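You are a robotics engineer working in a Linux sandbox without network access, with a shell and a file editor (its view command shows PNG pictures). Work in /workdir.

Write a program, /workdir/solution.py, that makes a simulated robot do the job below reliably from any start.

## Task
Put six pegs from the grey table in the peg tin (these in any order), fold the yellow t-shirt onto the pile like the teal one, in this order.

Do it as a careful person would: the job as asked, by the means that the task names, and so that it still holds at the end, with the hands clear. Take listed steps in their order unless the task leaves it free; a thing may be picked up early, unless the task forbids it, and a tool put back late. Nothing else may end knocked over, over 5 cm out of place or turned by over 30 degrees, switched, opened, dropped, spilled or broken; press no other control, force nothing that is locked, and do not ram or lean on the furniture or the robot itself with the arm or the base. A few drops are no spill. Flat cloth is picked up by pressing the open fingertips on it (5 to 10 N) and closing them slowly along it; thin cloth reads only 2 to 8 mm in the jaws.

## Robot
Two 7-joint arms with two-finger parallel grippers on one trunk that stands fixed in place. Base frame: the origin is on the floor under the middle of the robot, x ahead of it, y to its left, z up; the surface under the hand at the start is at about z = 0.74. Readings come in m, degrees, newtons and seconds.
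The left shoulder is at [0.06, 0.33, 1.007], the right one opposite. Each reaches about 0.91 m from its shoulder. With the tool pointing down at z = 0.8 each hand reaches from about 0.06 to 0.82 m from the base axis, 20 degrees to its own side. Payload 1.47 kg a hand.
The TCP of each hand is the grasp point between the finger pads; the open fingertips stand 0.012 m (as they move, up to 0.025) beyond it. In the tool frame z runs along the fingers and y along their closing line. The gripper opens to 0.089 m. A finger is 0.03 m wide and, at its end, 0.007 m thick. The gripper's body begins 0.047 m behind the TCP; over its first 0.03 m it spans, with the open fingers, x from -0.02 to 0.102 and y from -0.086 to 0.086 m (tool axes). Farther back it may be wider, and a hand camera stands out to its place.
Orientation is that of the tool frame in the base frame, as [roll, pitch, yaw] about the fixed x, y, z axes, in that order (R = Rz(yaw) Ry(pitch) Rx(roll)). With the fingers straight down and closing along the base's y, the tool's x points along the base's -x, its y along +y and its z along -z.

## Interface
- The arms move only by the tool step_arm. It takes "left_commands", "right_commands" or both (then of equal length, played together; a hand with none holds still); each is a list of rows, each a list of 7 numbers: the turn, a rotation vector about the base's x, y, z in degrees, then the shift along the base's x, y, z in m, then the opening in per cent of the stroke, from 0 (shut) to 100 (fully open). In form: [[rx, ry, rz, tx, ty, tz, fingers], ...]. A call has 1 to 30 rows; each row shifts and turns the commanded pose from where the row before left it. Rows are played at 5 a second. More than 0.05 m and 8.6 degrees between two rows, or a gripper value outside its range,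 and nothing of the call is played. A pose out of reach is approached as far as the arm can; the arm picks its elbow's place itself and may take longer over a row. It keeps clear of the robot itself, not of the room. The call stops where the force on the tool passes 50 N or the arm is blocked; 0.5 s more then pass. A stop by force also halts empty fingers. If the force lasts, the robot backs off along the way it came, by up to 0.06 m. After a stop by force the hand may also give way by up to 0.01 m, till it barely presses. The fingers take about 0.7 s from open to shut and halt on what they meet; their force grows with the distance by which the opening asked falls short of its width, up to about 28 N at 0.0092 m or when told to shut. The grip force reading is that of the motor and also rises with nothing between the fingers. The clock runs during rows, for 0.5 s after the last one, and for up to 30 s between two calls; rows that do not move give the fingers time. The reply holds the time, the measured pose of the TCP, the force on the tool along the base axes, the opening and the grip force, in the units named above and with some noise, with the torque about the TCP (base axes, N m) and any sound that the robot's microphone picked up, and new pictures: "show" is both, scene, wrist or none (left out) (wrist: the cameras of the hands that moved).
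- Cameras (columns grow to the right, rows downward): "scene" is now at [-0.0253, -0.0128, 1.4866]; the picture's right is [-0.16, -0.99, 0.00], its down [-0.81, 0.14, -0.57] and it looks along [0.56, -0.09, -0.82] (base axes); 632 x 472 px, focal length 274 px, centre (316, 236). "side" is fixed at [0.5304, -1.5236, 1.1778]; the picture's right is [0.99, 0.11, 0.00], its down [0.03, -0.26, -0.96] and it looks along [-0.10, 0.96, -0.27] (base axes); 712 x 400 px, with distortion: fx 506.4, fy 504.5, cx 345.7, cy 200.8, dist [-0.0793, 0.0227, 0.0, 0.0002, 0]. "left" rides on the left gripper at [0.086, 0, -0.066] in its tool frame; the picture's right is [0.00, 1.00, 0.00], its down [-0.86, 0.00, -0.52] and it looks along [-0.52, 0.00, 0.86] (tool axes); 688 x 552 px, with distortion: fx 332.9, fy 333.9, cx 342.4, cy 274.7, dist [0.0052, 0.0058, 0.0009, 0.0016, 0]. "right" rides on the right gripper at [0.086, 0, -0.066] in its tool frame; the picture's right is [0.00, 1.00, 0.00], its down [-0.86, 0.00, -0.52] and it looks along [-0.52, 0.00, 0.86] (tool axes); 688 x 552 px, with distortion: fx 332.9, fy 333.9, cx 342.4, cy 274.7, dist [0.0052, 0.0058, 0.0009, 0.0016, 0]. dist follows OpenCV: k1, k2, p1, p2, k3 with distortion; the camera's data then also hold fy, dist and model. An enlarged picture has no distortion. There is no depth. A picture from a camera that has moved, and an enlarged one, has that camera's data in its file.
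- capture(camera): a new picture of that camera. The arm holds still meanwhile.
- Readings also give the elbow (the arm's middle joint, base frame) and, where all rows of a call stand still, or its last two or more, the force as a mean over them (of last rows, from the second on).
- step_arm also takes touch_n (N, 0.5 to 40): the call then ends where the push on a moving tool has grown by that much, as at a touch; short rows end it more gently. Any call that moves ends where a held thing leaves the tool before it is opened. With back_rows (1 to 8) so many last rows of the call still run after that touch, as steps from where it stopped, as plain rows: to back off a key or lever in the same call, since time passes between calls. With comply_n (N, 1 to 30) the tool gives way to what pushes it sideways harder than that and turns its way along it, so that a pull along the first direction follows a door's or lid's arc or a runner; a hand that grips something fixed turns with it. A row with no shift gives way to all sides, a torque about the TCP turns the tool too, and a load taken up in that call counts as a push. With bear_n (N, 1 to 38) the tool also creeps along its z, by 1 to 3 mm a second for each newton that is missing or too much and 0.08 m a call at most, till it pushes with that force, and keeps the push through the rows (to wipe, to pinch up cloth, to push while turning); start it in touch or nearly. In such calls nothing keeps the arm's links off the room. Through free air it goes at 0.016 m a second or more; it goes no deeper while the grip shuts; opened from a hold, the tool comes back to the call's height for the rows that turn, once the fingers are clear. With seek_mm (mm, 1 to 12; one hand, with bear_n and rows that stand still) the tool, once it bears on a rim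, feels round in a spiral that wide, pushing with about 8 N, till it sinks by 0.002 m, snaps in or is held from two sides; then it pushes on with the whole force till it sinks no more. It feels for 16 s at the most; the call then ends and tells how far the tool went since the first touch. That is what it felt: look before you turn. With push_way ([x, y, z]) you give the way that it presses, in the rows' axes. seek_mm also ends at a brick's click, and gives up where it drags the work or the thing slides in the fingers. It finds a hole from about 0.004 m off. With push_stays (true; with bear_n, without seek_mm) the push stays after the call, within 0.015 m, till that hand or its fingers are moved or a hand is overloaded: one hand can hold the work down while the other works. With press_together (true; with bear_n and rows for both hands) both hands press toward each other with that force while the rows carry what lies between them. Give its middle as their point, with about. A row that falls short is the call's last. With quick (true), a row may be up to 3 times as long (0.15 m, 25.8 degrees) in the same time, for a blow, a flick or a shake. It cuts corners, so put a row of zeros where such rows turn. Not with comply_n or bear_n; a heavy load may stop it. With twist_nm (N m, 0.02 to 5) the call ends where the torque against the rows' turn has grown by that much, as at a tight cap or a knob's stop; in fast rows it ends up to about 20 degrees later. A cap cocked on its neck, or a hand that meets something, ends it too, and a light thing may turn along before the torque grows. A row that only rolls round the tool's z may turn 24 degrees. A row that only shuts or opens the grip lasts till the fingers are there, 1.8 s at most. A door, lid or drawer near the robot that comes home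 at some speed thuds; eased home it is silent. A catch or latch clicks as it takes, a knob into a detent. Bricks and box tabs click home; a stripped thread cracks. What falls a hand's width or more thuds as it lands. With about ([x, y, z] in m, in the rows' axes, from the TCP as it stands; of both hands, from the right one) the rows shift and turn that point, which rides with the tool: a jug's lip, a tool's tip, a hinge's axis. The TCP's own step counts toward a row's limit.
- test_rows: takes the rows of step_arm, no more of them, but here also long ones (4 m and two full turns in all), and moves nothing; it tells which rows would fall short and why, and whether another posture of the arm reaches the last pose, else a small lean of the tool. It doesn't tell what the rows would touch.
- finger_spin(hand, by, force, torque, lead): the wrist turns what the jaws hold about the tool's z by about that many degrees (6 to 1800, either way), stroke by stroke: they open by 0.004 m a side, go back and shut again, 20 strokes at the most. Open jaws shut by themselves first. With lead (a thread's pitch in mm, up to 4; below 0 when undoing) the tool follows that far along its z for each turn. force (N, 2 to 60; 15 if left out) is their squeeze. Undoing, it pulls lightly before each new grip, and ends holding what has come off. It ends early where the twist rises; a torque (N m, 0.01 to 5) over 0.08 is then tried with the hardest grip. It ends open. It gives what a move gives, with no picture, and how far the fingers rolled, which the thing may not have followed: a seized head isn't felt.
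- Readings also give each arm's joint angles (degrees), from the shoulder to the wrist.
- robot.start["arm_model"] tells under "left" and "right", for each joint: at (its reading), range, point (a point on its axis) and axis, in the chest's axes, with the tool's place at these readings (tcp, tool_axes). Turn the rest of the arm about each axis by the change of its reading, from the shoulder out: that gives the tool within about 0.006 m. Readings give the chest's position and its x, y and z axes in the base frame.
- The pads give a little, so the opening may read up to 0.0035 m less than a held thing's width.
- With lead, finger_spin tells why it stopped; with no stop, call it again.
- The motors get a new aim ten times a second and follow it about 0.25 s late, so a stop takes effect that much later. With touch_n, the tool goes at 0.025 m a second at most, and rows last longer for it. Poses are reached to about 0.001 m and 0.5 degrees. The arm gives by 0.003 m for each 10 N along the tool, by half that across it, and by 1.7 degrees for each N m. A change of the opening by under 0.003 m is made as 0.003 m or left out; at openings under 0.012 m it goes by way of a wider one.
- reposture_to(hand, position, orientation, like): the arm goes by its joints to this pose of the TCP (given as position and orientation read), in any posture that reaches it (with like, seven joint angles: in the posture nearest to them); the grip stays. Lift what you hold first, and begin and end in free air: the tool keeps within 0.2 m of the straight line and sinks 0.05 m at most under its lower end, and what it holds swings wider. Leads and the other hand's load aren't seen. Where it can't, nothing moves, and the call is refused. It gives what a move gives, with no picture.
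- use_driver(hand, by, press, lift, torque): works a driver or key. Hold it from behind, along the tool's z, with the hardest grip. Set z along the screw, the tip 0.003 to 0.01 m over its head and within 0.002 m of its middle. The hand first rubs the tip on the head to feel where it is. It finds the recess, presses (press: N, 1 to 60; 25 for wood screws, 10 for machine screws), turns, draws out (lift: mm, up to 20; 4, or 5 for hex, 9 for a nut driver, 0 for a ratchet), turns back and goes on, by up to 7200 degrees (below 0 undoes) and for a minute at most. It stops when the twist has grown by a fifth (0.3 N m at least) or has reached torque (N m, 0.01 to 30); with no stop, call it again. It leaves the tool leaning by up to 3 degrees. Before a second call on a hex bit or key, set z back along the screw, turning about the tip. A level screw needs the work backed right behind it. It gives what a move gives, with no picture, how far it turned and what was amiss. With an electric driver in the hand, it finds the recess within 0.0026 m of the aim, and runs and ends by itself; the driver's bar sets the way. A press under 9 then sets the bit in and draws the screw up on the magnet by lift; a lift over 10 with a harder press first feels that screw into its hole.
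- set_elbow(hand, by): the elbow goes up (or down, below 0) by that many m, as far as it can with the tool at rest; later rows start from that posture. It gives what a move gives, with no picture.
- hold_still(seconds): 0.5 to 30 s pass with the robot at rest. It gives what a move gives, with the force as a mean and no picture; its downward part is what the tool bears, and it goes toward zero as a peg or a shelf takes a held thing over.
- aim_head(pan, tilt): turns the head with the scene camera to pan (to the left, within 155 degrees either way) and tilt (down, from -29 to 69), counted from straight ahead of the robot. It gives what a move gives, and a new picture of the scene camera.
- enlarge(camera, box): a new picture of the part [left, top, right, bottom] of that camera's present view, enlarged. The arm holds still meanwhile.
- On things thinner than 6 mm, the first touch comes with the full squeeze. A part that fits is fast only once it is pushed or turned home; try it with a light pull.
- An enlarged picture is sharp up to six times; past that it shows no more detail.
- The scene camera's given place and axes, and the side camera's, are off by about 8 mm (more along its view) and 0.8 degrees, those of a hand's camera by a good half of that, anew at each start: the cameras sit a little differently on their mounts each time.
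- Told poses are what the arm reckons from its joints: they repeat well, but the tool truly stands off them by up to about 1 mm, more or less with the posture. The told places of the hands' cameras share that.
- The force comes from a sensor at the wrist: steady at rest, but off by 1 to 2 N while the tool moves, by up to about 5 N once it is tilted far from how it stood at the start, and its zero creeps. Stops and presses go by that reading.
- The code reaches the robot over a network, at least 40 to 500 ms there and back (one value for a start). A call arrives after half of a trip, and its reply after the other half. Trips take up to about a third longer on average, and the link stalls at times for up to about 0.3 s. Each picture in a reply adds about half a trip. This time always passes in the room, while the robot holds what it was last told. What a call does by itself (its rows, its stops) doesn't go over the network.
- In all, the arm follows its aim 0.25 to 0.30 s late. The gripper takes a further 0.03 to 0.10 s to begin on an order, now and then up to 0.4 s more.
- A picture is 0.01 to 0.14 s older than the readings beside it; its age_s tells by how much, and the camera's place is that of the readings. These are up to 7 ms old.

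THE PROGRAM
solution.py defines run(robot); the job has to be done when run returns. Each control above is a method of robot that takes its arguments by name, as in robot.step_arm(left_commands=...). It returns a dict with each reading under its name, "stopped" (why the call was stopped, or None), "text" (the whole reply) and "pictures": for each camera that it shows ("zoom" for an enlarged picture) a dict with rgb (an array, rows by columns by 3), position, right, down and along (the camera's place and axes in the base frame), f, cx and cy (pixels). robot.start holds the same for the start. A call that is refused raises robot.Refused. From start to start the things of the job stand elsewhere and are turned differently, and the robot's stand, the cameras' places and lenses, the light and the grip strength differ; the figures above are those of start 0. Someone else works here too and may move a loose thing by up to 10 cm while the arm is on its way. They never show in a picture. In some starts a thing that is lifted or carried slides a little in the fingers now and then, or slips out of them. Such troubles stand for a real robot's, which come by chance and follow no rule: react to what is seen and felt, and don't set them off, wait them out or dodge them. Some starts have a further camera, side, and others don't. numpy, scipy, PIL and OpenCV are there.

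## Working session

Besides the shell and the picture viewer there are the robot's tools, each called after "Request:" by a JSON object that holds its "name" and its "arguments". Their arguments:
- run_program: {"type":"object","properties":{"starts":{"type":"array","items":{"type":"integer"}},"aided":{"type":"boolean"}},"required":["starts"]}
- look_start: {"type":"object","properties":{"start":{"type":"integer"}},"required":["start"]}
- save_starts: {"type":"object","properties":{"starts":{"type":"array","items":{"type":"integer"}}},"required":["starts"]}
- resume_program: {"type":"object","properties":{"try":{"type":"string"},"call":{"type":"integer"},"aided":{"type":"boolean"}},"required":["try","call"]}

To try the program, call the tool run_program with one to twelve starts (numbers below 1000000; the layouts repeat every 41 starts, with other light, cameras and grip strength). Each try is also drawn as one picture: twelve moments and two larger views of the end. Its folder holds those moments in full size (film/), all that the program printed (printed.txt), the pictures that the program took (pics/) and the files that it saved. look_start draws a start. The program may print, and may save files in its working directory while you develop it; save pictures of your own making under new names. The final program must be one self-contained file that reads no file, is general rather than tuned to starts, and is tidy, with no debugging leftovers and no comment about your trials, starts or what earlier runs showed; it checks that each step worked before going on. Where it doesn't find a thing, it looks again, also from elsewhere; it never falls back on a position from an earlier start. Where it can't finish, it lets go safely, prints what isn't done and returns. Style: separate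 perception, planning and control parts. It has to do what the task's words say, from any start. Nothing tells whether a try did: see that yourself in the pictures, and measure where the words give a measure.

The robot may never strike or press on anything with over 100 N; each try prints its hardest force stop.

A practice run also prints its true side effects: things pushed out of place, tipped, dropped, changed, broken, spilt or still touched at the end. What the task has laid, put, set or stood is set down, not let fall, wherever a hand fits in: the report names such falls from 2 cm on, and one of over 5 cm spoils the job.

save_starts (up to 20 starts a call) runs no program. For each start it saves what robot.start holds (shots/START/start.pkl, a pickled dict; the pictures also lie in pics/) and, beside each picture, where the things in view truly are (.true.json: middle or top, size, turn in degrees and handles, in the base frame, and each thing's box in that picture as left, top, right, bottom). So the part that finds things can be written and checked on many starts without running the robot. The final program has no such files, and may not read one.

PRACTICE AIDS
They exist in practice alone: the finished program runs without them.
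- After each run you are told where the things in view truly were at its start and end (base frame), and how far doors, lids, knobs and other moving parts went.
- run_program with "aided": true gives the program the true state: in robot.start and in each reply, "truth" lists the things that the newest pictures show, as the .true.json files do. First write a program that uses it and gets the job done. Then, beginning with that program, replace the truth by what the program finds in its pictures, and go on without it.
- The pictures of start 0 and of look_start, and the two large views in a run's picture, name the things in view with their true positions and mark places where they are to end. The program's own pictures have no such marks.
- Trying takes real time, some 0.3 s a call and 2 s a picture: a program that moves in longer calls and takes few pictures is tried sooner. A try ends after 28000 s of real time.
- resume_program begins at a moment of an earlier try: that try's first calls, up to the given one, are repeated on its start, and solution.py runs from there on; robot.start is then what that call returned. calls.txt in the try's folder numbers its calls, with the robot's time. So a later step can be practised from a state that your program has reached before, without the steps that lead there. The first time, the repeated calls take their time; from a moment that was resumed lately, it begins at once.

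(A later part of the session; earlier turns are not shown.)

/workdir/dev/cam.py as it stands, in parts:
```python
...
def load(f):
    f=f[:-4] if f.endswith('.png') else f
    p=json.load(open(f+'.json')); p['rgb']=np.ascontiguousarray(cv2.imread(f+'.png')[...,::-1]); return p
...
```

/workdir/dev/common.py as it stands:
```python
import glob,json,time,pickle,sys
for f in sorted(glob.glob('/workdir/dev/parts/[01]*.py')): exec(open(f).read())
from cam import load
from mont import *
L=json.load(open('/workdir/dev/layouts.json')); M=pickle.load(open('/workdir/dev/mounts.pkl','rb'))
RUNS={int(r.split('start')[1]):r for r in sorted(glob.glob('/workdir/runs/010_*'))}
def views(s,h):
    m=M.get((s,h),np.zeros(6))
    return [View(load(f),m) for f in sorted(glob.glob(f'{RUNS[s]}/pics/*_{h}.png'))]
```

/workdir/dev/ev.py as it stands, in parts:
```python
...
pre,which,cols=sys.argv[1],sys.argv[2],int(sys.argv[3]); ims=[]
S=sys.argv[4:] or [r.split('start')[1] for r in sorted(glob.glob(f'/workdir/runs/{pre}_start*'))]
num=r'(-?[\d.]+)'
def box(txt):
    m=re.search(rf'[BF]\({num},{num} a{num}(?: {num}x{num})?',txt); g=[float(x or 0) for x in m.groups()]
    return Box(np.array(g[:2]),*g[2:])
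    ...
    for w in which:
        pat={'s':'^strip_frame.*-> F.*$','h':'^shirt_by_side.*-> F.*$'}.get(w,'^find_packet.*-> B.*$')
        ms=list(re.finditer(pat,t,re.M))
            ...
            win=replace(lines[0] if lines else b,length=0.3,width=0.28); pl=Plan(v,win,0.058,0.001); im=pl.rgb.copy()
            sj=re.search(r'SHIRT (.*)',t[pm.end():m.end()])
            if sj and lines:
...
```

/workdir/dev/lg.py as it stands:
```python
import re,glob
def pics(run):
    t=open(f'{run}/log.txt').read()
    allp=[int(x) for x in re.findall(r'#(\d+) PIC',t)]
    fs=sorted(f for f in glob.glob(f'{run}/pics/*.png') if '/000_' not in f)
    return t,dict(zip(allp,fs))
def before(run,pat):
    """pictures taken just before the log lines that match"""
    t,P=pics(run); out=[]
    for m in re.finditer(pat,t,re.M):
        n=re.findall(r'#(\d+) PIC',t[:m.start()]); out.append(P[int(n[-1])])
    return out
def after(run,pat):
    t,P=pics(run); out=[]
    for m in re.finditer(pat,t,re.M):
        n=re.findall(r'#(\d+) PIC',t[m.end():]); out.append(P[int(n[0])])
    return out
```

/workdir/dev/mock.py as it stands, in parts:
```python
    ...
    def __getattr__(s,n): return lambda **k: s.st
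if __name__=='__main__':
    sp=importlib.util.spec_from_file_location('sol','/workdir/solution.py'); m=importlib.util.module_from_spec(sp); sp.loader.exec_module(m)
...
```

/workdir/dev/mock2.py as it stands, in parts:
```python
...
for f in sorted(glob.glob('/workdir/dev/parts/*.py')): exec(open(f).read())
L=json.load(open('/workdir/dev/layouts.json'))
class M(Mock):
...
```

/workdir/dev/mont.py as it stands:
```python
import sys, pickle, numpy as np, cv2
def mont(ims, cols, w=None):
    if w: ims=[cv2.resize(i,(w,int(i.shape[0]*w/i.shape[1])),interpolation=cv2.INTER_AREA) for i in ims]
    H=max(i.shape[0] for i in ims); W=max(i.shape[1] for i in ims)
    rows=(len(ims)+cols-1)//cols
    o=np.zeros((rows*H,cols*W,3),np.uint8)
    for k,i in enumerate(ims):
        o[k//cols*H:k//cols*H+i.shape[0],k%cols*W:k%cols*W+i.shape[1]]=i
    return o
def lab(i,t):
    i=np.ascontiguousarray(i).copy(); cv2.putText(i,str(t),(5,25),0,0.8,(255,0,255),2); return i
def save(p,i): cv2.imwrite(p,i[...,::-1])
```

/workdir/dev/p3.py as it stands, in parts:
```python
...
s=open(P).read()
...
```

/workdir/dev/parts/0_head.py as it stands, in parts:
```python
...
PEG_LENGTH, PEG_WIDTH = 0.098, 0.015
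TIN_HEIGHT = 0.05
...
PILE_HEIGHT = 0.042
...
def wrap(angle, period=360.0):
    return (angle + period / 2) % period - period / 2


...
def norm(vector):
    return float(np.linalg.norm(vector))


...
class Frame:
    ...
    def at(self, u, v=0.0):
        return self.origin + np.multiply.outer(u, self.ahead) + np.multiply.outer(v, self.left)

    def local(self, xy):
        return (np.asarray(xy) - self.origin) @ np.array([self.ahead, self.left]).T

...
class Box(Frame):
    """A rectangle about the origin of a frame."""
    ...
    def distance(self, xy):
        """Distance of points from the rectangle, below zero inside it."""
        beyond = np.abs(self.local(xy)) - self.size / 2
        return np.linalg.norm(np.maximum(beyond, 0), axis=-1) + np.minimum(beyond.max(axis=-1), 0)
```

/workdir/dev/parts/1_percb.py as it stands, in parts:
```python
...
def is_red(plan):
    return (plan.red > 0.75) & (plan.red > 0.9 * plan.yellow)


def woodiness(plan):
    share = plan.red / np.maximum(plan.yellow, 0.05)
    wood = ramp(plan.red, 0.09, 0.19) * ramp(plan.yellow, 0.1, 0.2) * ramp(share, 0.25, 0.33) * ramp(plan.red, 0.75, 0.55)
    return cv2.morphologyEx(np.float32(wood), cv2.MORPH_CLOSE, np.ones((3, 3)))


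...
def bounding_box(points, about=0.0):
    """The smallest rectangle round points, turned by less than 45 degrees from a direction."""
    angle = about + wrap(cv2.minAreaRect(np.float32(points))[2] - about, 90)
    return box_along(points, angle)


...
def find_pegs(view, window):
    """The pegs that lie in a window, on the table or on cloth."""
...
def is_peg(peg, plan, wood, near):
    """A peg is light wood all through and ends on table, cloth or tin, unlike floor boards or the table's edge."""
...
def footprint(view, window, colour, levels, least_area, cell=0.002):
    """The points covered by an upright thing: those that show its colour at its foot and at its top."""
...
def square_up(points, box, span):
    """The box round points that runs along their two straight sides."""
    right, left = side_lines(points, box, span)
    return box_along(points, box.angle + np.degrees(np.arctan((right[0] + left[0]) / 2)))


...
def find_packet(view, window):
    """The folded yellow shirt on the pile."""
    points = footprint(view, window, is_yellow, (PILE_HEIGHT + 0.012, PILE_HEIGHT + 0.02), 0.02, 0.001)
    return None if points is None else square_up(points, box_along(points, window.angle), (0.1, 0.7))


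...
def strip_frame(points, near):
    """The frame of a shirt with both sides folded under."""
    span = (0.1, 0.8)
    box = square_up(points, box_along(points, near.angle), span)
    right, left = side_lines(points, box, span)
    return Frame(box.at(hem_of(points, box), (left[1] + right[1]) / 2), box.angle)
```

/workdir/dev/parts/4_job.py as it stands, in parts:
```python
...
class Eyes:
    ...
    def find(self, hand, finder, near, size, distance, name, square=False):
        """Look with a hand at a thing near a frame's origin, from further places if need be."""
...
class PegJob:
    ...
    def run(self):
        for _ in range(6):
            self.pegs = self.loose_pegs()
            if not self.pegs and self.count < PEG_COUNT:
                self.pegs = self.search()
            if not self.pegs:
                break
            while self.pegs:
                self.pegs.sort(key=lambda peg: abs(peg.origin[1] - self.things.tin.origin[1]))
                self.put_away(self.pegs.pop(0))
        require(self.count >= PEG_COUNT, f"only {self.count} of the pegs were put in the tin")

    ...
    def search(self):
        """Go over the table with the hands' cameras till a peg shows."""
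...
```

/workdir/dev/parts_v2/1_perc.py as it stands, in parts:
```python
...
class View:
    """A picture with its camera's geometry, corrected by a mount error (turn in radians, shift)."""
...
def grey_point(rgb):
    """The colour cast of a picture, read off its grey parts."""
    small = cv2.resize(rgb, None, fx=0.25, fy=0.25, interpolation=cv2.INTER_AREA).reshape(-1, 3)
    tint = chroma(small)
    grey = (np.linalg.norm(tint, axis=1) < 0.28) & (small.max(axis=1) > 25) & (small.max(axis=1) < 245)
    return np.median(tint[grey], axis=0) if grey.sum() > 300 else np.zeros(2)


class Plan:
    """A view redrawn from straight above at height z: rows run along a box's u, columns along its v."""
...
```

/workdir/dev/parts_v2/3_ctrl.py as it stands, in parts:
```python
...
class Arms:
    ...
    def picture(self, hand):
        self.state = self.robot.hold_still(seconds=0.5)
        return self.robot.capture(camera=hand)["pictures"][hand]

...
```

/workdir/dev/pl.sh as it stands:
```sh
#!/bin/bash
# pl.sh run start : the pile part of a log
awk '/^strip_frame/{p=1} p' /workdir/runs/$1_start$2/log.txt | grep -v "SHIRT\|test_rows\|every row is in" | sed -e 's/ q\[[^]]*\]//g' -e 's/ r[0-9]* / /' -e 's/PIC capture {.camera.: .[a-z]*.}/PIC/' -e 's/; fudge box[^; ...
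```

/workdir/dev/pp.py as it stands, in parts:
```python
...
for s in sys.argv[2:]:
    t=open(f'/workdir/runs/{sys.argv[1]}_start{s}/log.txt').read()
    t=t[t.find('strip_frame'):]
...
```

View /workdir/dev/m0.png

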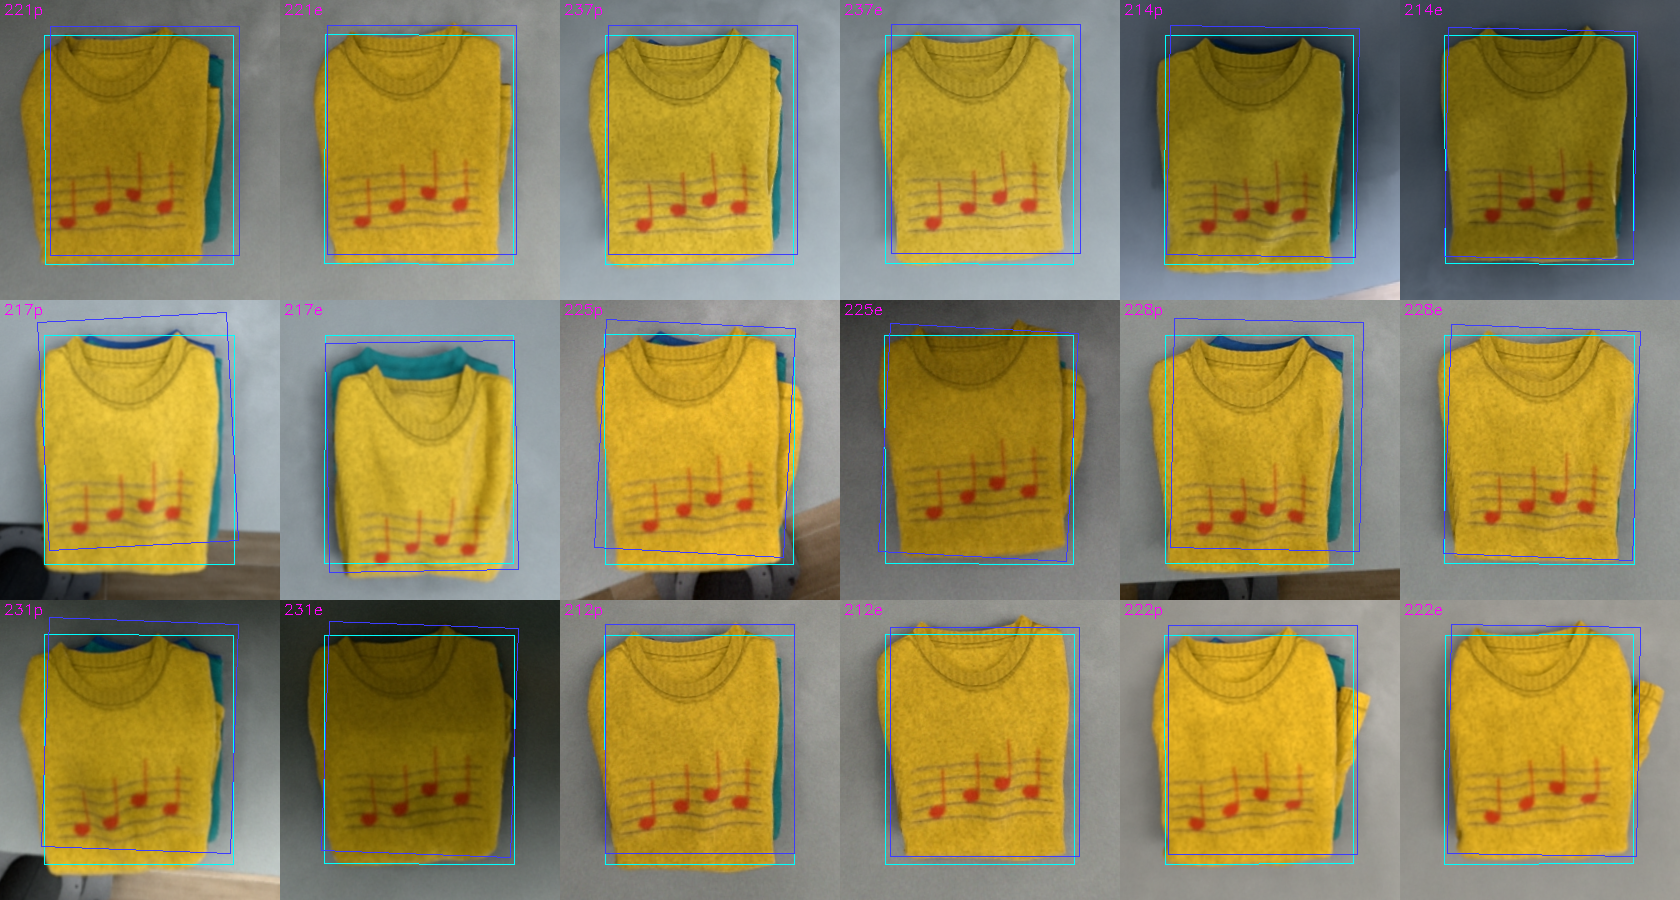

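```bash
cd /workdir/dev; grep -m1 "SHIRT" ../runs/015_start222/log.txt | cut -c1-700; cat > hc.py <<'E'
import sys,re,json,glob
exec(open('/workdir/dev/parts/0_head.py').read())
num=r'(-?[\d.]+)'
def box(txt):
    g=[float(x or 0) for x in re.search(rf'[BF]\({num},{num} a{num}(?: {num}x{num})?',txt).groups()]
    return Box(np.array(g[:2]),*g[2:])
mm=lambda a:str(np.round(1000*np.array(a)).astype(int).tolist()).replace(' ','')
for pre in sys.argv[1:]:
  for run in sorted(glob.glob(f'/workdir/runs/{pre}_start*')):
    t=open(run+'/log.txt').read(); out=[run[-12:]]
    for pat in ('^strip_frame.*-> F.*$','^find_packet.*-> B.*$'):
        m=re.search(pat,t,re.M)
        if not m: continue
        b=box(m[0].split('->')[1]); j=json.loads(list(re.finditer(r'SHIRT (.*)',t[:m.start()]))[-1][1])
        key=[k for k in j if 'own' in k or 'marks' in k][0]
        c=np.array(j[key]); out.append(mm(np.column_stack([b.local(c[:,:2]),c[:,2]-.74])[:2]))
        out.append('a%.0f'%b.angle)
        if 'strip' in pat: s=b
        else: out.append('d'+mm(b.origin-s.at(.205)))
    print(*out)
E
python3 hc.py 012 014 015 2>&1 | cut -c1-150; python3 pp.py 015 217 | cut -c1-140
```

```text
   SHIRT {"name": "yellow t-shirt", "centre": [0.576, -0.064, 0.745], "corners": [[0.345, -0.189, 0.742], [0.691, -0.282, 0.742], [0.771, 0.042, 0.748], [0.351, 0.061, 0.746]], "top_z": 0.76, "own_corners": [[0.345, 0.005, 0.743], [0.345, -0.189, 0.742], [0.691, -0.282, 0.742], [0.692, -0.063, 0.741]], "lies_open": 0.76, "neck": [0.776, -0.036, 0.742]}
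012_start131 [[5,22,2],[6,-49,2]] a0 [[52,31,50],[55,-84,59]] a5 d[-103,-211]
012_start135 [[-1,18,2],[10,-36,2]] a-2 [[49,25,43],[71,-70,55]] a20 d[-105,-230]
012_start138 [[13,99,2],[3,-39,2]] a0 [[100,74,50],[79,-102,40]] a36 d[11,-324]
012_start143 [[-7,27,2],[5,-31,2]] a-0 [[94,62,46],[69,-72,45]] a-16 d[-95,-238]
012_start144 [[1,22,2],[12,-32,2]] a-1 [[63,21,50],[59,-34,48]] a3 d[86,-439]
012_start145 [[4,16,4],[10,-13,3]] a0 [[73,41,43],[73,-49,48]] a19 d[-24,-214]
012_start146 [[4,32,2],[10,-47,2]] a-0 [[65,25,47],[75,-56,46]] a3 d[-116,-207]
012_start149 [[-1,24,2],[6,-34,1]] a-1
012_start151 [[-1,20,2],[10,-38,2]] a-2 [[54,32,46],[67,-54,50]] a26 d[-29,-302]
012_start160
012_start161 [[8,37,7],[3,-17,2]] a-4 [[65,47,48],[57,-49,46]] a36 d[-44,-249]
012_start163 [[-1,20,2],[6,-40,2]] a-1 [[73,36,50],[87,-63,47]] a4 d[48,-338]
014_start168 [[-1,22,2],[6,-33,1]] a-1 [[80,53,48],[62,-80,52]] a0 d[-89,-354]
014_start175 [[-1,26,2],[5,-38,2]] a0 [[64,42,49],[80,-55,47]] a-4 d[34,-404]
014_start176 [[-2,23,2],[12,-42,2]] a-1 [[68,31,43],[65,-60,48]] a12 d[-82,-242]
014_start179 [[-5,28,2],[7,-34,2]] a-2 [[85,61,51],[82,-77,47]] a33 d[58,-371]
014_start180 [[-5,31,2],[5,-27,2]] a-0 [[84,82,42],[63,-60,46]] a-5 d[-83,-403]
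014_start184 [[-3,34,2],[5,-21,1]] a1 [[86,61,48],[59,-38,58]] a-7 d[-91,-272]
014_start186 [[-5,31,2],[1,-39,2]] a-0 [[80,43,45],[77,-81,46]] a10 d[57,-215]
014_start187 [[0,25,2],[9,-29,2]] a-1 [[60,8,48],[60,-34,56]] a1 d[-50,-204]
014_start190 [[0,22,2],[-1,-17,2]] a-2 [[79,54,48],[81,-97,53]] a-2 d[-78,-209]
014_start192 [[-2,26,2],[17,-30,2]] a-1 [[56,26,45],[55,-47,48]] a30 d[7,-343]
014_start196 [[-4,29,2],[3,-32,1]] a-2 [[56,31,52],[68,-55,46]] a-3 d[-73,-380]
014_start201 [[-5,33,2],[3,-27,2]] a-1 [[81,52,45],[68,-54,55]] a-10 d[-62,-246]
015_start209
015_start212 [[1,23,2],[12,-32,2]] a0 [[81,45,49],[61,-43,45]] a2 d[13,-215]
015_start214 [[-3,24,2],[8,-32,2]] a-1 [[69,24,49],[72,-34,49]] a-13 d[-29,-272]
015_start217 [[-1,29,2],[5,-35,2]] a-1 [[66,32,53],[73,-45,45]] a1 d[-123,-221]
015_start218
015_start221 [[-2,29,2],[7,-42,2]] a-2 [[78,38,49],[65,-66,48]] a-10 d[104,-206]
015_start222 [[-3,26,3],[3,-26,1]] a-3 [[69,61,57],[68,-86,68]] a-13 d[25,-200]
015_start225 [[1,27,2],[9,-31,2]] a-0 [[71,43,44],[71,-79,53]] a-23 d[-96,-282]
015_start228 [[3,25,2],[6,-41,1]] a-2 [[81,49,53],[74,-64,46]] a-3 d[-68,-189]
015_start231 [[-2,36,2],[16,-48,1]] a-2 [[76,72,50],[58,-81,47]] a6 d[-83,-200]
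015_start237 [[-7,28,2],[-5,-26,2]] a-0 [[69,32,62],[83,-70,46]] a-4 d[62,-245]
015_start242
217 F f110 l-20,-40 o0.013 len70 sl4 z0.015 F[0.5,-0.3,0.3] b(67,-17,-9) t(75,-27,-18)
217 F f-82 l10,20 o0.022 len70 sl-36 z0.009 F[-0.1,-0.1,-0.1] b(65,10,-1) t(63,10,-1)
217 F f97 l-20,-30 o0.013 len70 sl27 z0.013 F[0.0,0.0,0.2] b(71,-8,2) t(76,-7,2)
217 F f99 l0,-20 o0.022 len70 sl25 z0.008 F[0.0,0.1,0.2] b(81,-12,2) t(79,-11,2)
217 F f101 l0,-5 o0.089 len66 sl24 z-0.005 F[0.0,0.1,-0.4] b(76,-8,-2) t(76,-8,-2)
217 F f189 l-20,0 o0.089 len146 sl1 z-0.004 F[0.5,0.2,0.2] b(138,-4,-4) t(153,1,-1)
217 T f-83 l13,0 o0.078 len178 sl0 z-0.003 F[0.1,-0.3,0.4] b(173,3,0) t(174,2,0) y(187,2,0)
217 T f8 l13,0 o0.078 len250 sl-14 z-0.003 F[0.6,-0.4,0.2] b(36,12,4) t(46,13,6) y(49,12,0)
217 T f12 l13,0 o0.074 len150 sl-25 z-0.002 F[-0.8,-0.2,1.5] b(180,36,9) t(192,45,9) y(172,28,0)
217 T f-70 l13,0 o0.078 len41 sl21 z-0.004 F[0.3,-0.4,0.1] b(29,-5,-1) t(29,-5,0) y(31,-4,0)
217 T f20 l13,0 o0.078 len16 sl-7 z-0.003 F[0.5,-0.1,-0.2] b(2,-0,1) t(2,1,0) y(3,-1,0)
217 T f20 l13,0 o0.078 len13 sl-7 z-0.004 F[0.5,-0.3,0.0] b(0,0,0) t(0,0,0) y(0,0,0)
217 T f20 l13,0 o0.078 len13 sl-7 z-0.002 F[0.6,-0.2,-0.1] b(1,-0,0) t(1,-0,1) y(1,-0,0)
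217 T f20 l13,0 o0.078 len13 sl-7 z-0.003 F[0.2,-0.2,0.1] b(-0,-1,1) t(0,0,0) y(0,0,0)
217 T f20 l13,0 o0.078 len12 sl-7 z-0.003 F[0.3,-0.2,-0.3] b(0,0,0) t(0,0,0) y(0,0,0)
217 T f20 l13,0 o0.078 len12 sl-6 z-0.003 F[0.3,-0.2,-0.1] b(0,0,0) t(0,0,0) y(1,-0,0)
217 T f20 l13,0 o0.078 len12 sl-5 z-0.003 F[0.2,-0.3,0.1] b(0,0,0) t(0,0,0) y(0,0,0)
217 T f20 l13,0 o0.078 len12 sl-6 z-0.003 F[0.1,-0.4,0.4] b(0,0,0) t(0,0,0) y(0,0,0)
217 T f20 l13,0 o0.078 len12 sl-5 z-0.002 F[-0.1,-0.3,0.1] b(0,0,0) t(0,0,0) y(0,0,0)
217 T f20 l13,0 o0.078 len12 sl-6 z-0.002 F[0.2,-0.4,0.4] b(0,0,0) t(0,0,0) y(0,0,0)
```

```bash
cd /workdir; dev/pl.sh 015 217 | awk '/^fold_onto/{p=1} p' | grep -v "REPOST\|^push\|r1 P\|r2 P(.*0.16. y" | sed -e 's/plan_push.*->/PLAN/' -e 's/pile_under.*->/UNDER/' -e 's/find_packet.*->/PACKET/' -e 's/peg tin[^;]*;//' | cut -c1-175 | sed -n '1,62p'
```

```text
fold_onto [B(0.523,-0.304 a2.5 0.215x0.177),F(0.444,-0.080 a-1.0)] -> None
  #297 PIC  llow t-shirt [0.513, -0.303, 0.796] ; teal t-shirt [0.532, -0.317, 0.771] -88.0; blue t-shirt [0.55, -0.315, 0.75] -85.0
PACKET B(0.526,-0.305 a1.3 0.231x0.177)
PLAN Push(r c[0.5214, -0.2276] s[0.0222, -0.1771] f-83 l13,0 o0.078)
  #299 t602  r2 P(0.513,-0.162,0.104 y97 l1,-13 o0.0781) F[0.2,-0.1,0.0]
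  #300 t604  r4 P(0.516,-0.187,-0.003 y98 l2,-13 o0.0781) F[0.1,-0.3,0.4]
  #301 t610 ['touch_n'] r30 P(0.534,-0.327,-0.002 y98 l2,-13 o0.0781) F[0.5,0.7,0.5]
  #302 t614 ['touch_n'] r13 P(0.542,-0.390,-0.002 y98 l2,-13 o0.0781) F[-0.4,0.6,0.9]
  #303 t616  r4 P(0.535,-0.350,0.112 y98 l2,-13 o0.0781) F[0.4,-0.2,0.0]
  #308 PIC  llow t-shirt [0.538, -0.488, 0.796] ; teal t-shirt [0.556, -0.489, 0.771] -88.0; blue t-shirt [0.574, -0.486, 0.75] -85.0
PACKET B(0.552,-0.489 a1.4 0.231x0.177)
UNDER B(0.556,-0.490 a2.6 0.215x0.177)
PLAN Push(r c[0.4478, -0.4779] s[0.2484, -0.0269] f8 l13,0 o0.078)
  #310 t626  r2 P(0.383,-0.487,0.105 y8 l13,2 o0.0781) F[0.8,-0.3,0.3]
  #311 t628  r4 P(0.407,-0.483,-0.003 y8 l13,2 o0.0781) F[0.6,-0.4,0.2]
  #312 t632 ['touch_n'] r30 P(0.476,-0.484,-0.003 y7 l13,2 o0.0781) F[0.4,-0.4,0.1]
   TEXT stopped in row 17 (right hand): the force on the tool changed by as much as was asked; the commanded pose now lies on the row's line, as far along as the tool got
  #313 t634  r4 P(0.436,-0.488,0.112 y7 l13,2 o0.0781) F[0.0,0.3,-0.1]
  #318 PIC  llow t-shirt [0.588, -0.481, 0.796] ; teal t-shirt [0.603, -0.481, 0.771] -82.0; blue t-shirt [0.611, -0.478, 0.75] -81.0
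PACKET B(0.636,-0.477 a5.8 0.174x0.178)
UNDER B(0.637,-0.478 a6.9 0.215x0.177)
PLAN Push(r c[0.5247, -0.4516] s[0.1461, -0.0339] f12 l13,0 o0.074)
  #320 t645  r2 P(0.461,-0.466,0.105 y12 l13,3 o0.0749) F[0.5,-0.2,-0.2]
  #321 t648  r4 P(0.484,-0.460,-0.002 y12 l13,2 o0.0756) F[-0.8,-0.2,1.5]
  #322 t655 ['touch_n'] r30 P(0.624,-0.482,-0.001 y12 l13,3 o0.0716) F[-1.0,-0.1,1.6]
  #323 t657 ['touch_n'] r7 P(0.659,-0.489,-0.001 y12 l13,3 o0.0716) F[-0.2,0.1,1.1]
  #324 t659  r4 P(0.619,-0.498,0.114 y12 l13,3 o0.0745) F[0.5,-0.1,-0.1]
  #329 PIC  llow t-shirt [0.762, -0.493, 0.794] ; teal t-shirt [0.8, -0.481, 0.771] -73.0; blue t-shirt [0.794, -0.484, 0.75] -72.0
PACKET B(0.777,-0.490 a14.7 0.205x0.179)
UNDER B(0.770,-0.489 a15.9 0.215x0.177)
PLAN Push(r c[0.7052, -0.4147] s[0.027, -0.0306] f-70 l13,0 o0.078)
  #331 t670  r2 P(0.683,-0.353,0.105 y110 l5,-12 o0.0785) F[0.2,-0.1,0.5]
  #332 t672  r4 P(0.691,-0.376,-0.004 y110 l4,-12 o0.0785) F[0.3,-0.4,0.1]
  #333 t675 ['touch_n'] r15 P(0.727,-0.431,-0.003 y110 l5,-12 o0.0788) F[0.2,0.7,0.6]
  #334 t677  r4 P(0.713,-0.394,0.113 y110 l5,-12 o0.0785) F[0.2,-0.3,0.3]
  #335 t678  r2 P(0.713,-0.394,0.159 y110 l4,-12 o0.0785) F[0.0,-0.2,-0.3]
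  #339 PIC  llow t-shirt [0.779, -0.519, 0.794] ; teal t-shirt [0.816, -0.506, 0.771] -73.0; blue t-shirt [0.81, -0.509, 0.75] -73.0
PACKET B(0.794,-0.516 a14.6 0.205x0.177)
UNDER B(0.786,-0.513 a15.7 0.215x0.177)
PLAN Push(r c[0.681, -0.5372] s[0.0158, 0.0037] f20 l13,0 o0.078)
  #341 t688  r2 P(0.619,-0.560,0.105 y20 l12,5 o0.0785) F[0.4,-0.4,0.6]
  #342 t690  r4 P(0.643,-0.551,-0.003 y20 l12,4 o0.0785) F[0.5,-0.1,-0.2]
  #343 t693 ['touch_n'] r10 P(0.683,-0.539,-0.002 y20 l12,4 o0.0788) F[-1.7,-0.4,1.9]
  #344 t695  r4 P(0.645,-0.551,0.112 y20 l13,4 o0.0785) F[0.2,-0.1,0.0]
  #345 t696  r2 P(0.645,-0.551,0.159 y20 l12,4 o0.0785) F[0.3,-0.9,-0.4]
  #349 PIC  llow t-shirt [0.782, -0.519, 0.794] ; teal t-shirt [0.818, -0.505, 0.771] -73.0; blue t-shirt [0.812, -0.509, 0.75] -72.0
PACKET B(0.797,-0.515 a15.1 0.204x0.177)
UNDER B(0.789,-0.512 a16.2 0.215x0.177)
PLAN Push(r c[0.6835, -0.5356] s[0.013, 0.0029] f20 l13,0 o0.078)
  #351 t704  r2 P(0.622,-0.558,0.105 y20 l12,5 o0.0785) F[0.4,-0.3,0.4]
  #352 t706  r4 P(0.646,-0.550,-0.004 y20 l12,5 o0.0785) F[0.5,-0.3,0.0]
  #353 t709 ['touch_n'] r10 P(0.683,-0.537,-0.002 y20 l12,5 o0.0785) F[0.0,0.0,0.0]
  #354 t711  r4 P(0.647,-0.550,0.112 y20 l12,4 o0.0785) F[0.1,-0.1,0.0]
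  #359 PIC  llow t-shirt [0.782, -0.519, 0.794] ; teal t-shirt [0.818, -0.505, 0.771] -73.0; blue t-shirt [0.812, -0.509, 0.75] -72.0
PACKET B(0.797,-0.515 a15.0 0.205x0.178)
UNDER B(0.789,-0.512 a16.2 0.215x0.177)
PLAN Push(r c[0.6836, -0.536] s[0.013, 0.003] f20 l13,0 o0.078)
  #361 t721  r2 P(0.621,-0.559,0.104 y20 l12,4 o0.0785) F[0.5,-0.2,0.6]
  #362 t723  r4 P(0.644,-0.551,-0.002 y20 l12,4 o0.0785) F[0.6,-0.2,-0.1]
  #363 t726 ['touch_n'] r10 P(0.683,-0.537,-0.002 y20 l12,5 o0.0785) F[0.0,-0.3,-0.3]
  #364 t729  r4 P(0.647,-0.551,0.112 y20 l12,5 o0.0785) F[0.4,-0.3,0.1]
  #369 PIC  llow t-shirt [0.783, -0.519, 0.794] ; teal t-shirt [0.819, -0.505, 0.771] -72.0; blue t-shirt [0.813, -0.509, 0.75] -72.0
```

```bash
cd /workdir/dev; ls ../runs/015_start242/pics | grep png | tr '\n' ' '; python3 - <<'E'
import sys,re,glob
for f in sorted(glob.glob('/workdir/dev/parts/[012]*.py')): exec(open(f).read())
from cam import load
from lg import pics
from mont import *
R='/workdir/runs/015_start'
ims=[]
t,P=pics(R+'242'); ims.append(load(P[6])['rgb'])
v=View(load(P[6])); pl=Plan(v,Box(np.array([.67,-.41]),0,.36,.36),.035,.002); print('teal',pl.red[80:100,80:100].mean(),pl.yellow[80:100,80:100].mean(),pl.rgb[80:100,80:100].mean((0,1)),grey_point(v.picture['rgb']))
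t,P=pics(R+'209'); ims.append(load(P[46])['rgb']); ims.append(load(P[31])['rgb'])
t,P=pics(R+'217'); ims.append(load(P[318])['rgb'])
t,P=pics(R+'218'); ks=[int(k) for k in re.findall(r"#(\d+) PIC enlarge",t)]; print(ks); ims.append(load(P[ks[-3]])['rgb'])
i=t.index('search ['); ks=[int(k) for k in re.findall(r"#(\d+) PIC capture",t[:i])][-8:]; ims.append(load(P[ks[3]])['rgb'])
save('m0.png',mont([cv2.resize(i,(520,410),interpolation=cv2.INTER_AREA) for i in ims],3))
E
```

```text
000_left.png 000_right.png 000_scene.png 000_side.png 004_scene.png 005_zoom.png 006_zoom.png 007_zoom.png 008_scene.png 009_zoom.png 010_zoom.png 011_zoom.png 012_scene.png 013_zoom.png 014_zoom.png 015_zoom.png 016_scene.png 017_zoom.png 018_zoom.png 019_zoom.png 020_scene.png 021_zoom.png 022_zoom.png 023_zoom.png teal -0.8218514 -0.02966331 [ 60.95   154.2375 159.8875] [-0.07410765 -0.00544977]
[4, 5, 6, 34, 35, 36, 159, 160, 161]
```

View /workdir/dev/m0.png

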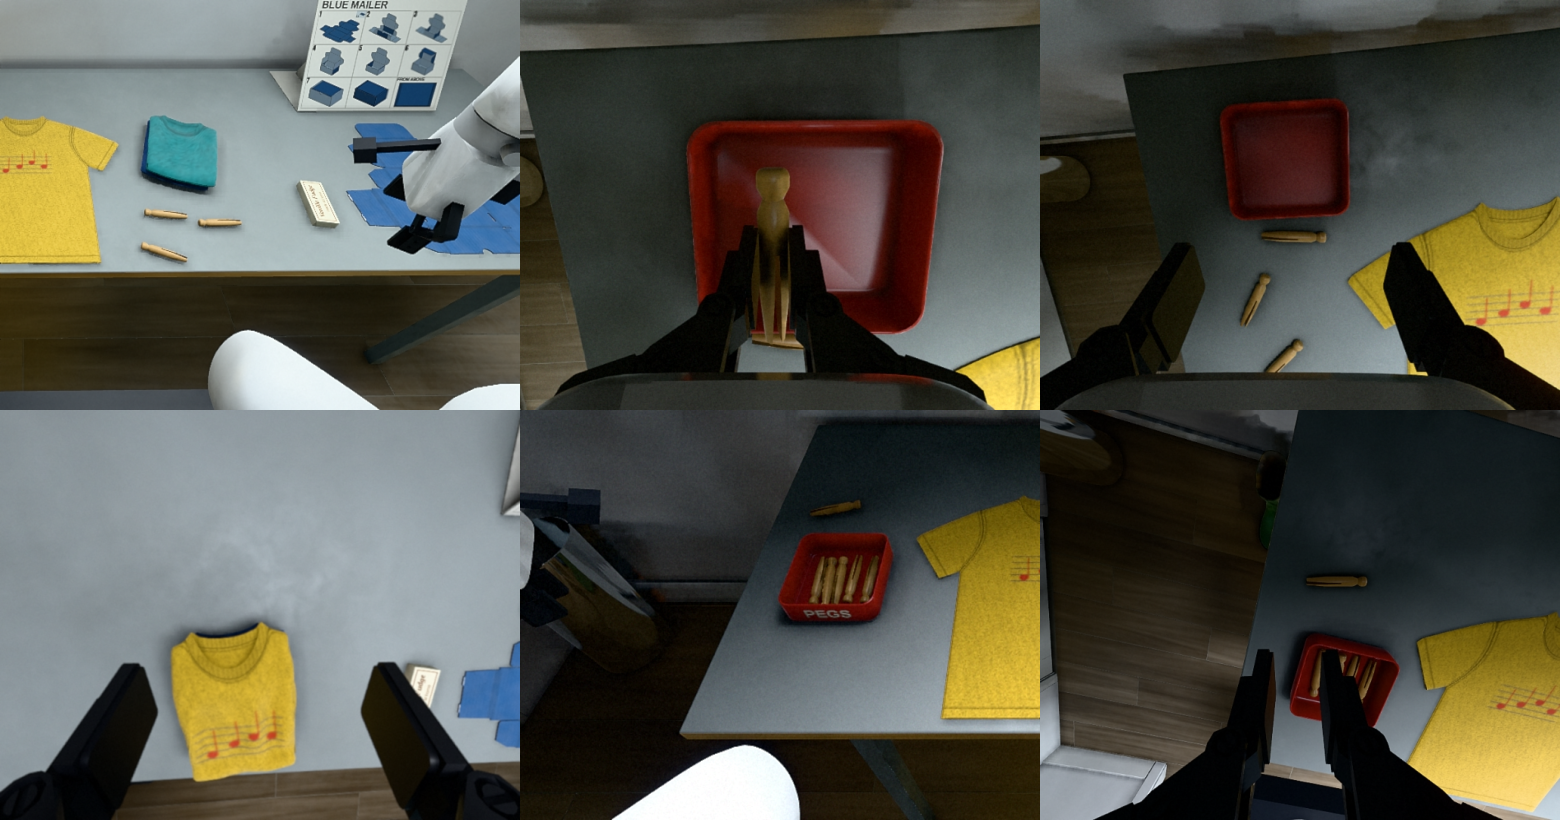

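```bash
cd /workdir/dev; cat > dbg.py <<'E'
import sys,re,glob
for f in sorted(glob.glob('/workdir/dev/parts/[012]*.py')): exec(open(f).read())
from cam import load
from lg import pics
from mont import *
def why(v,xy,ang):
    win=Box(np.array(xy),0,.3,.3); plan=Plan(v,win,.0085,.002); wood=np.where(plan.seen,woodiness(plan),.6).astype(np.float32)
    best=None
    for du,dv in product(np.arange(-.04,.041,.004),repeat=2):
        p=Box(win.at(du,dv),ang,PEG_LENGTH,PEG_WIDTH); b=p.distance(plan.xy)<-.003; s=(plan.yellow[b]*(plan.red[b]<.7)).mean()
        if best is None or s>best[0]: best=(s,p)
    p=best[1]; d=p.distance(plan.xy); b=d<-.003; r=(d>.005)&(d<.016)
    q=lambda a:np.percentile(a,[10,50,90]).round(2)
    print('body red',q(plan.red[b]),'yel',q(plan.yellow[b]),'light',q(plan.light[b]),'wood %.2f'%wood[b].mean(),'| ring red',q(plan.red[r]),'yel',q(plan.yellow[r]),'light',q(plan.light[r]),'gp',grey_point(v.picture['rgb']).round(2),is_peg(p,plan,wood,np.s_[:,:]),len(find_pegs(v,win)))
E
python3 - <<'E'
exec(open('dbg.py').read())
R='/workdir/runs/015_start'
t,P=pics(R+'242'); v=View(load(P[6])); w=replace(Box(np.array([.65,-.4]),0,1,.9))
pts=footprint(v,w,is_teal,(PILE_HEIGHT-.014,PILE_HEIGHT-.006),.025,.001); print(None if pts is None else square_up(pts,bounding_box(pts,0),(.1,.7)))
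t,P=pics(R+'209'); v=View(load(P[46])); tin=Box(np.array([.834,.282]),-2.3,.148,.16)
plan=Plan(v,replace(tin,length=.35,width=.35),TIN_HEIGHT,.002); m=is_red(plan); d=tin.distance(plan.xy); o=m&(d>.012); print((m&(d<0)).sum()*4e-6,o.sum()*4e-6,np.percentile(tin.local(plan.xy[o]),[5,50,95],axis=0).round(3).T,np.median(plan.light[o]),np.median(plan.light[m]))
why(View(load(P[34])),(.717,.272),83); why(View(load(P[31])),(.717,.284),83)
t,P=pics(R+'218'); why(View(load(P[34])),(.703,.43),105)
i=t.index('search ['); ks=[int(k) for k in re.findall(r"#(\d+) PIC capture",t[:i])][-8:]; why(View(load(P[ks[3]])),(.703,.43),105); why(View(load(P[ks[2]])),(.703,.43),105)
E
ls; ls ../shots | wc -l
```

```text
Box(origin=array([ 0.64865472, -0.38186973]), angle=np.float64(-16.25473003413459), length=np.float64(0.19767114859652357), width=np.float64(0.1672617895060612))
0.01062 0.000332 [[-0.103 -0.099 -0.097]
 [-0.077 -0.055 -0.035]] 57.0 63.0
body red [0.3  0.32 0.33] yel [0.94 1.08 1.23] light [37. 60. 75.] wood 0.66 | ring red [-0.19 -0.1   0.26] yel [0.08 0.14 0.54] light [10. 22. 34.] gp [-0.01  0.06] False 1
body red [0.23 0.36 0.39] yel [0.56 0.93 1.17] light [15.  58.  84.6] wood 0.94 | ring red [-0.06 -0.02  0.18] yel [-0.03  0.01  0.13] light [33. 55. 82.] gp [-0.09  0.03] True 2
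body red [0.35 0.38 0.41] yel [1.12 1.33 1.5 ] light [47.  56.  64.6] wood 0.60 | ring red [-0.43 -0.3   0.1 ] yel [-0.1  -0.03  0.32] light [12. 21. 29.] gp [-0.07 -0.04] False 0
body red [0.31 0.36 0.39] yel [0.72 1.   1.17] light [14.6 51.  60. ] wood 0.98 | ring red [-0.27 -0.22 -0.16] yel [-0.03 -0.01  0.09] light [19. 27. 33.] gp [-0.07 -0.05] False 0
body red [0.43 0.46 0.5 ] yel [1.05 1.3  1.45] light [24.4 49.  56. ] wood 0.99 | ring red [-0.32 -0.27 -0.22] yel [-0.04 -0.    0.04] light [12. 19. 23.] gp [-0.13 -0.05] False 0
base.py
build.sh
cam.py
colstat.py
common.py
dbg.py
e1.py
e2.py
e3.py
e4.py
e5.py
ed.py
ev.py
hc.py
hook.py
ids.py
lay.py
layouts.json
lg.py
load.txt
log.txt
m0.png
m1.png
mock.py
mock2.py
mont.py
mounts.pkl
multi.py
p1.py
p2.py
p3.py
p4.py
parts
parts_v0
parts_v1
parts_v2
pk.py
pl.sh
pp.py
show.py
t1.py
t2.py
t3.py
t4.py
t5.py
t6.py
t7.py
t8.py
x1.py
x2.py
x3.py
70
```

```bash
cd /workdir/dev; cat lg.py cam.py; head -30 t3.py; grep -c "" ../runs/009_start*/log.txt | head -3; ls ../shots/0
```

```text
import re,glob
def pics(run):
    t=open(f'{run}/log.txt').read()
    allp=[int(x) for x in re.findall(r'#(\d+) PIC',t)]
    fs=sorted(f for f in glob.glob(f'{run}/pics/*.png') if '/000_' not in f)
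    return t,dict(zip(allp,fs))
def before(run,pat):
    """pictures taken just before the log lines that match"""
    t,P=pics(run); out=[]
    for m in re.finditer(pat,t,re.M):
        n=re.findall(r'#(\d+) PIC',t[:m.start()]); out.append(P[int(n[-1])])
    return out
def after(run,pat):
    t,P=pics(run); out=[]
    for m in re.finditer(pat,t,re.M):
        n=re.findall(r'#(\d+) PIC',t[m.end():]); out.append(P[int(n[0])])
    return out
import numpy as np, cv2, json, pickle
class Cam:
    def __init__(s,p):
        s.rgb=p['rgb']; s.c=np.array(p['position'],float)
        s.R=np.array([p['right'],p['down'],p['along']],float)
        u,_,vt=np.linalg.svd(s.R); s.R=u@vt
        s.K=np.array([[p['f'],0,p['cx']],[0,p.get('fy',p['f']),p['cy']],[0,0,1]],float)
        s.dist=np.array(p.get('dist',[0]*5),float)
    def project(s,P):
        P=np.asarray(P,float); q=(P-s.c)@s.R.T
        z=np.maximum(q[...,2],1e-3); x=q[...,0]/z; y=q[...,1]/z
        k1,k2,p1,p2,k3=s.dist; r=np.minimum(x*x+y*y,4); g=1+r*(k1+r*(k2+r*k3))
        xd=x*g+2*p1*x*y+p2*(r+2*x*x); yd=y*g+p1*(r+2*y*y)+2*p2*x*y
        return np.stack([xd*s.K[0,0]+s.K[0,2],yd*s.K[1,1]+s.K[1,2]],-1)
    def top(s,x0,x1,y0,y1,z,res=0.001):
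        X,Y=np.meshgrid(np.arange(x1,x0,-res),np.arange(y1,y0,-res),indexing='ij')
        uv=s.project(np.stack([X,Y,np.full_like(X,z)],-1)).astype(np.float32)
        return cv2.remap(s.rgb,uv[...,0],uv[...,1],cv2.INTER_LINEAR)
def load(f):
    f=f[:-4] if f.endswith('.png') else f
    p=json.load(open(f+'.json')); p['rgb']=np.ascontiguousarray(cv2.imread(f+'.png')[...,::-1]); return p
def grid(i,x1,y1,res,step=0.05):
    i=i.copy()
    for x in np.arange(np.floor(x1/step)*step,x1-i.shape[0]*res,-step):
        r=int(round((x1-x)/res)); i[r:r+1,::4]=(255,0,255); cv2.putText(i,f'{x:.2f}',(0,r),0,0.4,(255,255,255),1)
    for y in np.arange(np.floor(y1/step)*step,y1-i.shape[1]*res,-step):
        c=int(round((y1-y)/res)); i[::4,c:c+1]=(255,0,255); cv2.putText(i,f'{y:.2f}',(c,10),0,0.4,(255,255,255),1)
    return i
exec(open('common.py').read())
ZONE=Box(np.array([0.62,-0.05]),0,0.9,1.6)
TP={};FP={}
def ev(v,w,T,tol,kind,s):
    is_peg.all.clear(); pegs=find_pegs(v,w)
    for p,info in is_peg.all:
        t=min(T['pegs'],key=lambda q:norm(np.array(q[:2])-p.origin)); ok=norm(p.origin-t[:2])<tol and abs(wrap(p.angle-t[2],180))<15
        acc=any(p is q for q in pegs)
        if ok: TP.setdefault(kind,[]).append((*info,acc))
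        elif acc: FP.setdefault(kind,[]).append((s,p.origin.round(2).tolist(),np.round(info,2).tolist()))
for s in RUNS:
    T=L[str(s)]; sc=views(s,'scene')[1]; zs=[View(load(f)) for f in sorted(glob.glob(RUNS[s]+'/pics/*zoom.png'))]
    ev(sc,ZONE,T,0.04,'scene',s)
    for z in zs: ev(z,ZONE,T,0.04,'zoom',s)
    for h in HANDS:
        for v in views(s,h)[-4:]:
            c=v.ground(np.array([[0,-0.14,1.]]),0)[0]
            ev(v,Box(c,0,.4,.4),T,0.02,'wrist',s)
for k in TP:
    a=np.array(TP[k]); print(k,len(a),'accepted',a[:,4].sum(),np.round(np.percentile(a[:,:4],[0,3,10,50],axis=0).T,2).tolist()); print('  FP',FP.get(k))
../runs/009_start11/log.txt:31
../runs/009_start13/log.txt:31
../runs/009_start16/log.txt:32
pics
start.pkl
```

```bash
cd /workdir/dev; cat > pe.py <<'E'
"""pe.py [aug]: recall and false finds of find_pegs over the pictures of earlier runs"""
import sys,re,glob,json
from multiprocessing import Pool
for f in sorted(glob.glob('/workdir/dev/parts/[012]*.py')): exec(open(f).read())
from cam import load
from lg import pics
L=json.load(open('/workdir/dev/layouts.json')); num=r'(-?[\d.]+)'; AUG=sys.argv[1] if sys.argv[1:] else ''
def aug(p):
    x=np.float32(p['rgb'])
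    if AUG=='dark': x=x*np.array([.5,.54,.56])-7
    if AUG=='bright': x=x*1.25+12
    if AUG=='warm': x=x*np.array([1.1,1,.87])
    p['rgb']=np.uint8(np.clip(x,0,255)); return p
def one(run):
    t,P=pics(run); T=L[str(int(run.split('start')[1])%41)]; tp=np.array(T['pegs']); tin=Box(np.array(T['tin'][:2]),T['tin'][2],.2,.2); sh=T['shirt'][0]-.232
    ms=list(re.finditer(rf'^find_pegs \[B\({num},{num} a{num} {num}x{num}\)\] -> (.*)',t,re.M)); first=t.find('\nloose_pegs'); got=np.zeros(6,bool); out=[]; n=0
    for m in ms:
        g=list(map(float,m.groups()[:5])); w=Box(np.array(g[:2]),*g[2:]); f=P[int(re.findall(r'#(\d+) PIC',t[:m.start()])[-1])]
        pegs=find_pegs(View(aug(load(f))),w); zoom='zoom' in f
        for p in pegs:
            e=np.linalg.norm(tp[:,:2]-p.origin,axis=1)+(np.abs(wrap(tp[:,2]-p.angle,180))>15)
            if e.min()<.06: got[e.argmin()]|=m.start()<first
            elif tin.distance(p.origin)>0 and p.origin[0]>sh-.04 and (zoom or norm(p.origin-w.origin)>.03): out.append(('FP',f[14:],p.origin.round(2).tolist(),round(p.angle)))
        if w.length==.4:
            n+=1
            if not any(norm(p.origin-w.origin)<.05 for p in pegs): out.append(('NOCLOSE',f[14:],w.origin.tolist()))
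    if first>0: out+=[('MISS',run[14:],tp[i].tolist()) for i in np.flatnonzero(~got)]
    return out,n,first>0
if __name__=='__main__':
    with Pool(2) as p: R=p.map(one,sorted(glob.glob('/workdir/runs/01[0-9]_start*')+glob.glob('/workdir/runs/02[0-9]_start*')),1)
    A=[x for r in R for x in r[0]]
    print(AUG,'runs',sum(r[2] for r in R),'close',sum(r[1] for r in R),{k:sum(x[0]==k for x in A) for k in ('MISS','NOCLOSE','FP')})
    if len(sys.argv)<3:
        for x in A[:28]: print(*x)
E
export OMP_NUM_THREADS=1 OPENBLAS_NUM_THREADS=1; time python3 pe.py; for a in dark bright warm; do python3 pe.py $a q; done
```

```text
multiprocessing.pool.RemoteTraceback: 
"""
Traceback (most recent call last):
  File "/workdir/dev/pe.py", line 15, in one
    t,P=pics(run); T=L[str(int(run.split('start')[1])%41)]; tp=np.array(T['pegs']); tin=Box(np.array(T['tin'][:2]),T['tin'][2],.2,.2); sh=T['shirt'][0]-.232
                                                                                                     ~^^^^^^^
KeyError: 'tin'
"""

The above exception was the direct cause of the following exception:

Traceback (most recent call last):
  File "/workdir/dev/pe.py", line 30, in <module>
    with Pool(2) as p: R=p.map(one,sorted(glob.glob('/workdir/runs/01[0-9]_start*')+glob.glob('/workdir/runs/02[0-9]_start*')),1)
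                         ~~~~~^^^^^^^^^^^^^^^^^^^^^^^^^^^^^^^^^^^^^^^^^^^^^^^^^^^^^^^^^^^^^^^^^^^^^^^^^^^^^^^^^^^^^^^^^^^^^^^^^^^
KeyError: 'tin'

real	0m39.026s
user	1m13.290s
sys	0m1.274s
multiprocessing.pool.RemoteTraceback: 
"""
Traceback (most recent call last):
  File "/workdir/dev/pe.py", line 15, in one
    t,P=pics(run); T=L[str(int(run.split('start')[1])%41)]; tp=np.array(T['pegs']); tin=Box(np.array(T['tin'][:2]),T['tin'][2],.2,.2); sh=T['shirt'][0]-.232
                                                                                                     ~^^^^^^^
KeyError: 'tin'
"""

The above exception was the direct cause of the following exception:

Traceback (most recent call last):
  File "/workdir/dev/pe.py", line 30, in <module>
    with Pool(2) as p: R=p.map(one,sorted(glob.glob('/workdir/runs/01[0-9]_start*')+glob.glob('/workdir/runs/02[0-9]_start*')),1)
                         ~~~~~^^^^^^^^^^^^^^^^^^^^^^^^^^^^^^^^^^^^^^^^^^^^^^^^^^^^^^^^^^^^^^^^^^^^^^^^^^^^^^^^^^^^^^^^^^^^^^^^^^^
KeyError: 'tin'
multiprocessing.pool.RemoteTraceback: 
"""
Traceback (most recent call last):
  File "/workdir/dev/pe.py", line 15, in one
    t,P=pics(run); T=L[str(int(run.split('start')[1])%41)]; tp=np.array(T['pegs']); tin=Box(np.array(T['tin'][:2]),T['tin'][2],.2,.2); sh=T['shirt'][0]-.232
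                                                                                                     ~^^^^^^^
KeyError: 'tin'
"""

The above exception was the direct cause of the following exception:

Traceback (most recent call last):
  File "/workdir/dev/pe.py", line 30, in <module>
    with Pool(2) as p: R=p.map(one,sorted(glob.glob('/workdir/runs/01[0-9]_start*')+glob.glob('/workdir/runs/02[0-9]_start*')),1)
                         ~~~~~^^^^^^^^^^^^^^^^^^^^^^^^^^^^^^^^^^^^^^^^^^^^^^^^^^^^^^^^^^^^^^^^^^^^^^^^^^^^^^^^^^^^^^^^^^^^^^^^^^^
KeyError: 'tin'
multiprocessing.pool.RemoteTraceback: 
"""
Traceback (most recent call last):
  File "/workdir/dev/pe.py", line 15, in one
    t,P=pics(run); T=L[str(int(run.split('start')[1])%41)]; tp=np.array(T['pegs']); tin=Box(np.array(T['tin'][:2]),T['tin'][2],.2,.2); sh=T['shirt'][0]-.232
                                                                                                     ~^^^^^^^
KeyError: 'tin'
"""

The above exception was the direct cause of the following exception:

Traceback (most recent call last):
  File "/workdir/dev/pe.py", line 30, in <module>
    with Pool(2) as p: R=p.map(one,sorted(glob.glob('/workdir/runs/01[0-9]_start*')+glob.glob('/workdir/runs/02[0-9]_start*')),1)
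                         ~~~~~^^^^^^^^^^^^^^^^^^^^^^^^^^^^^^^^^^^^^^^^^^^^^^^^^^^^^^^^^^^^^^^^^^^^^^^^^^^^^^^^^^^^^^^^^^^^^^^^^^^
KeyError: 'tin'
```

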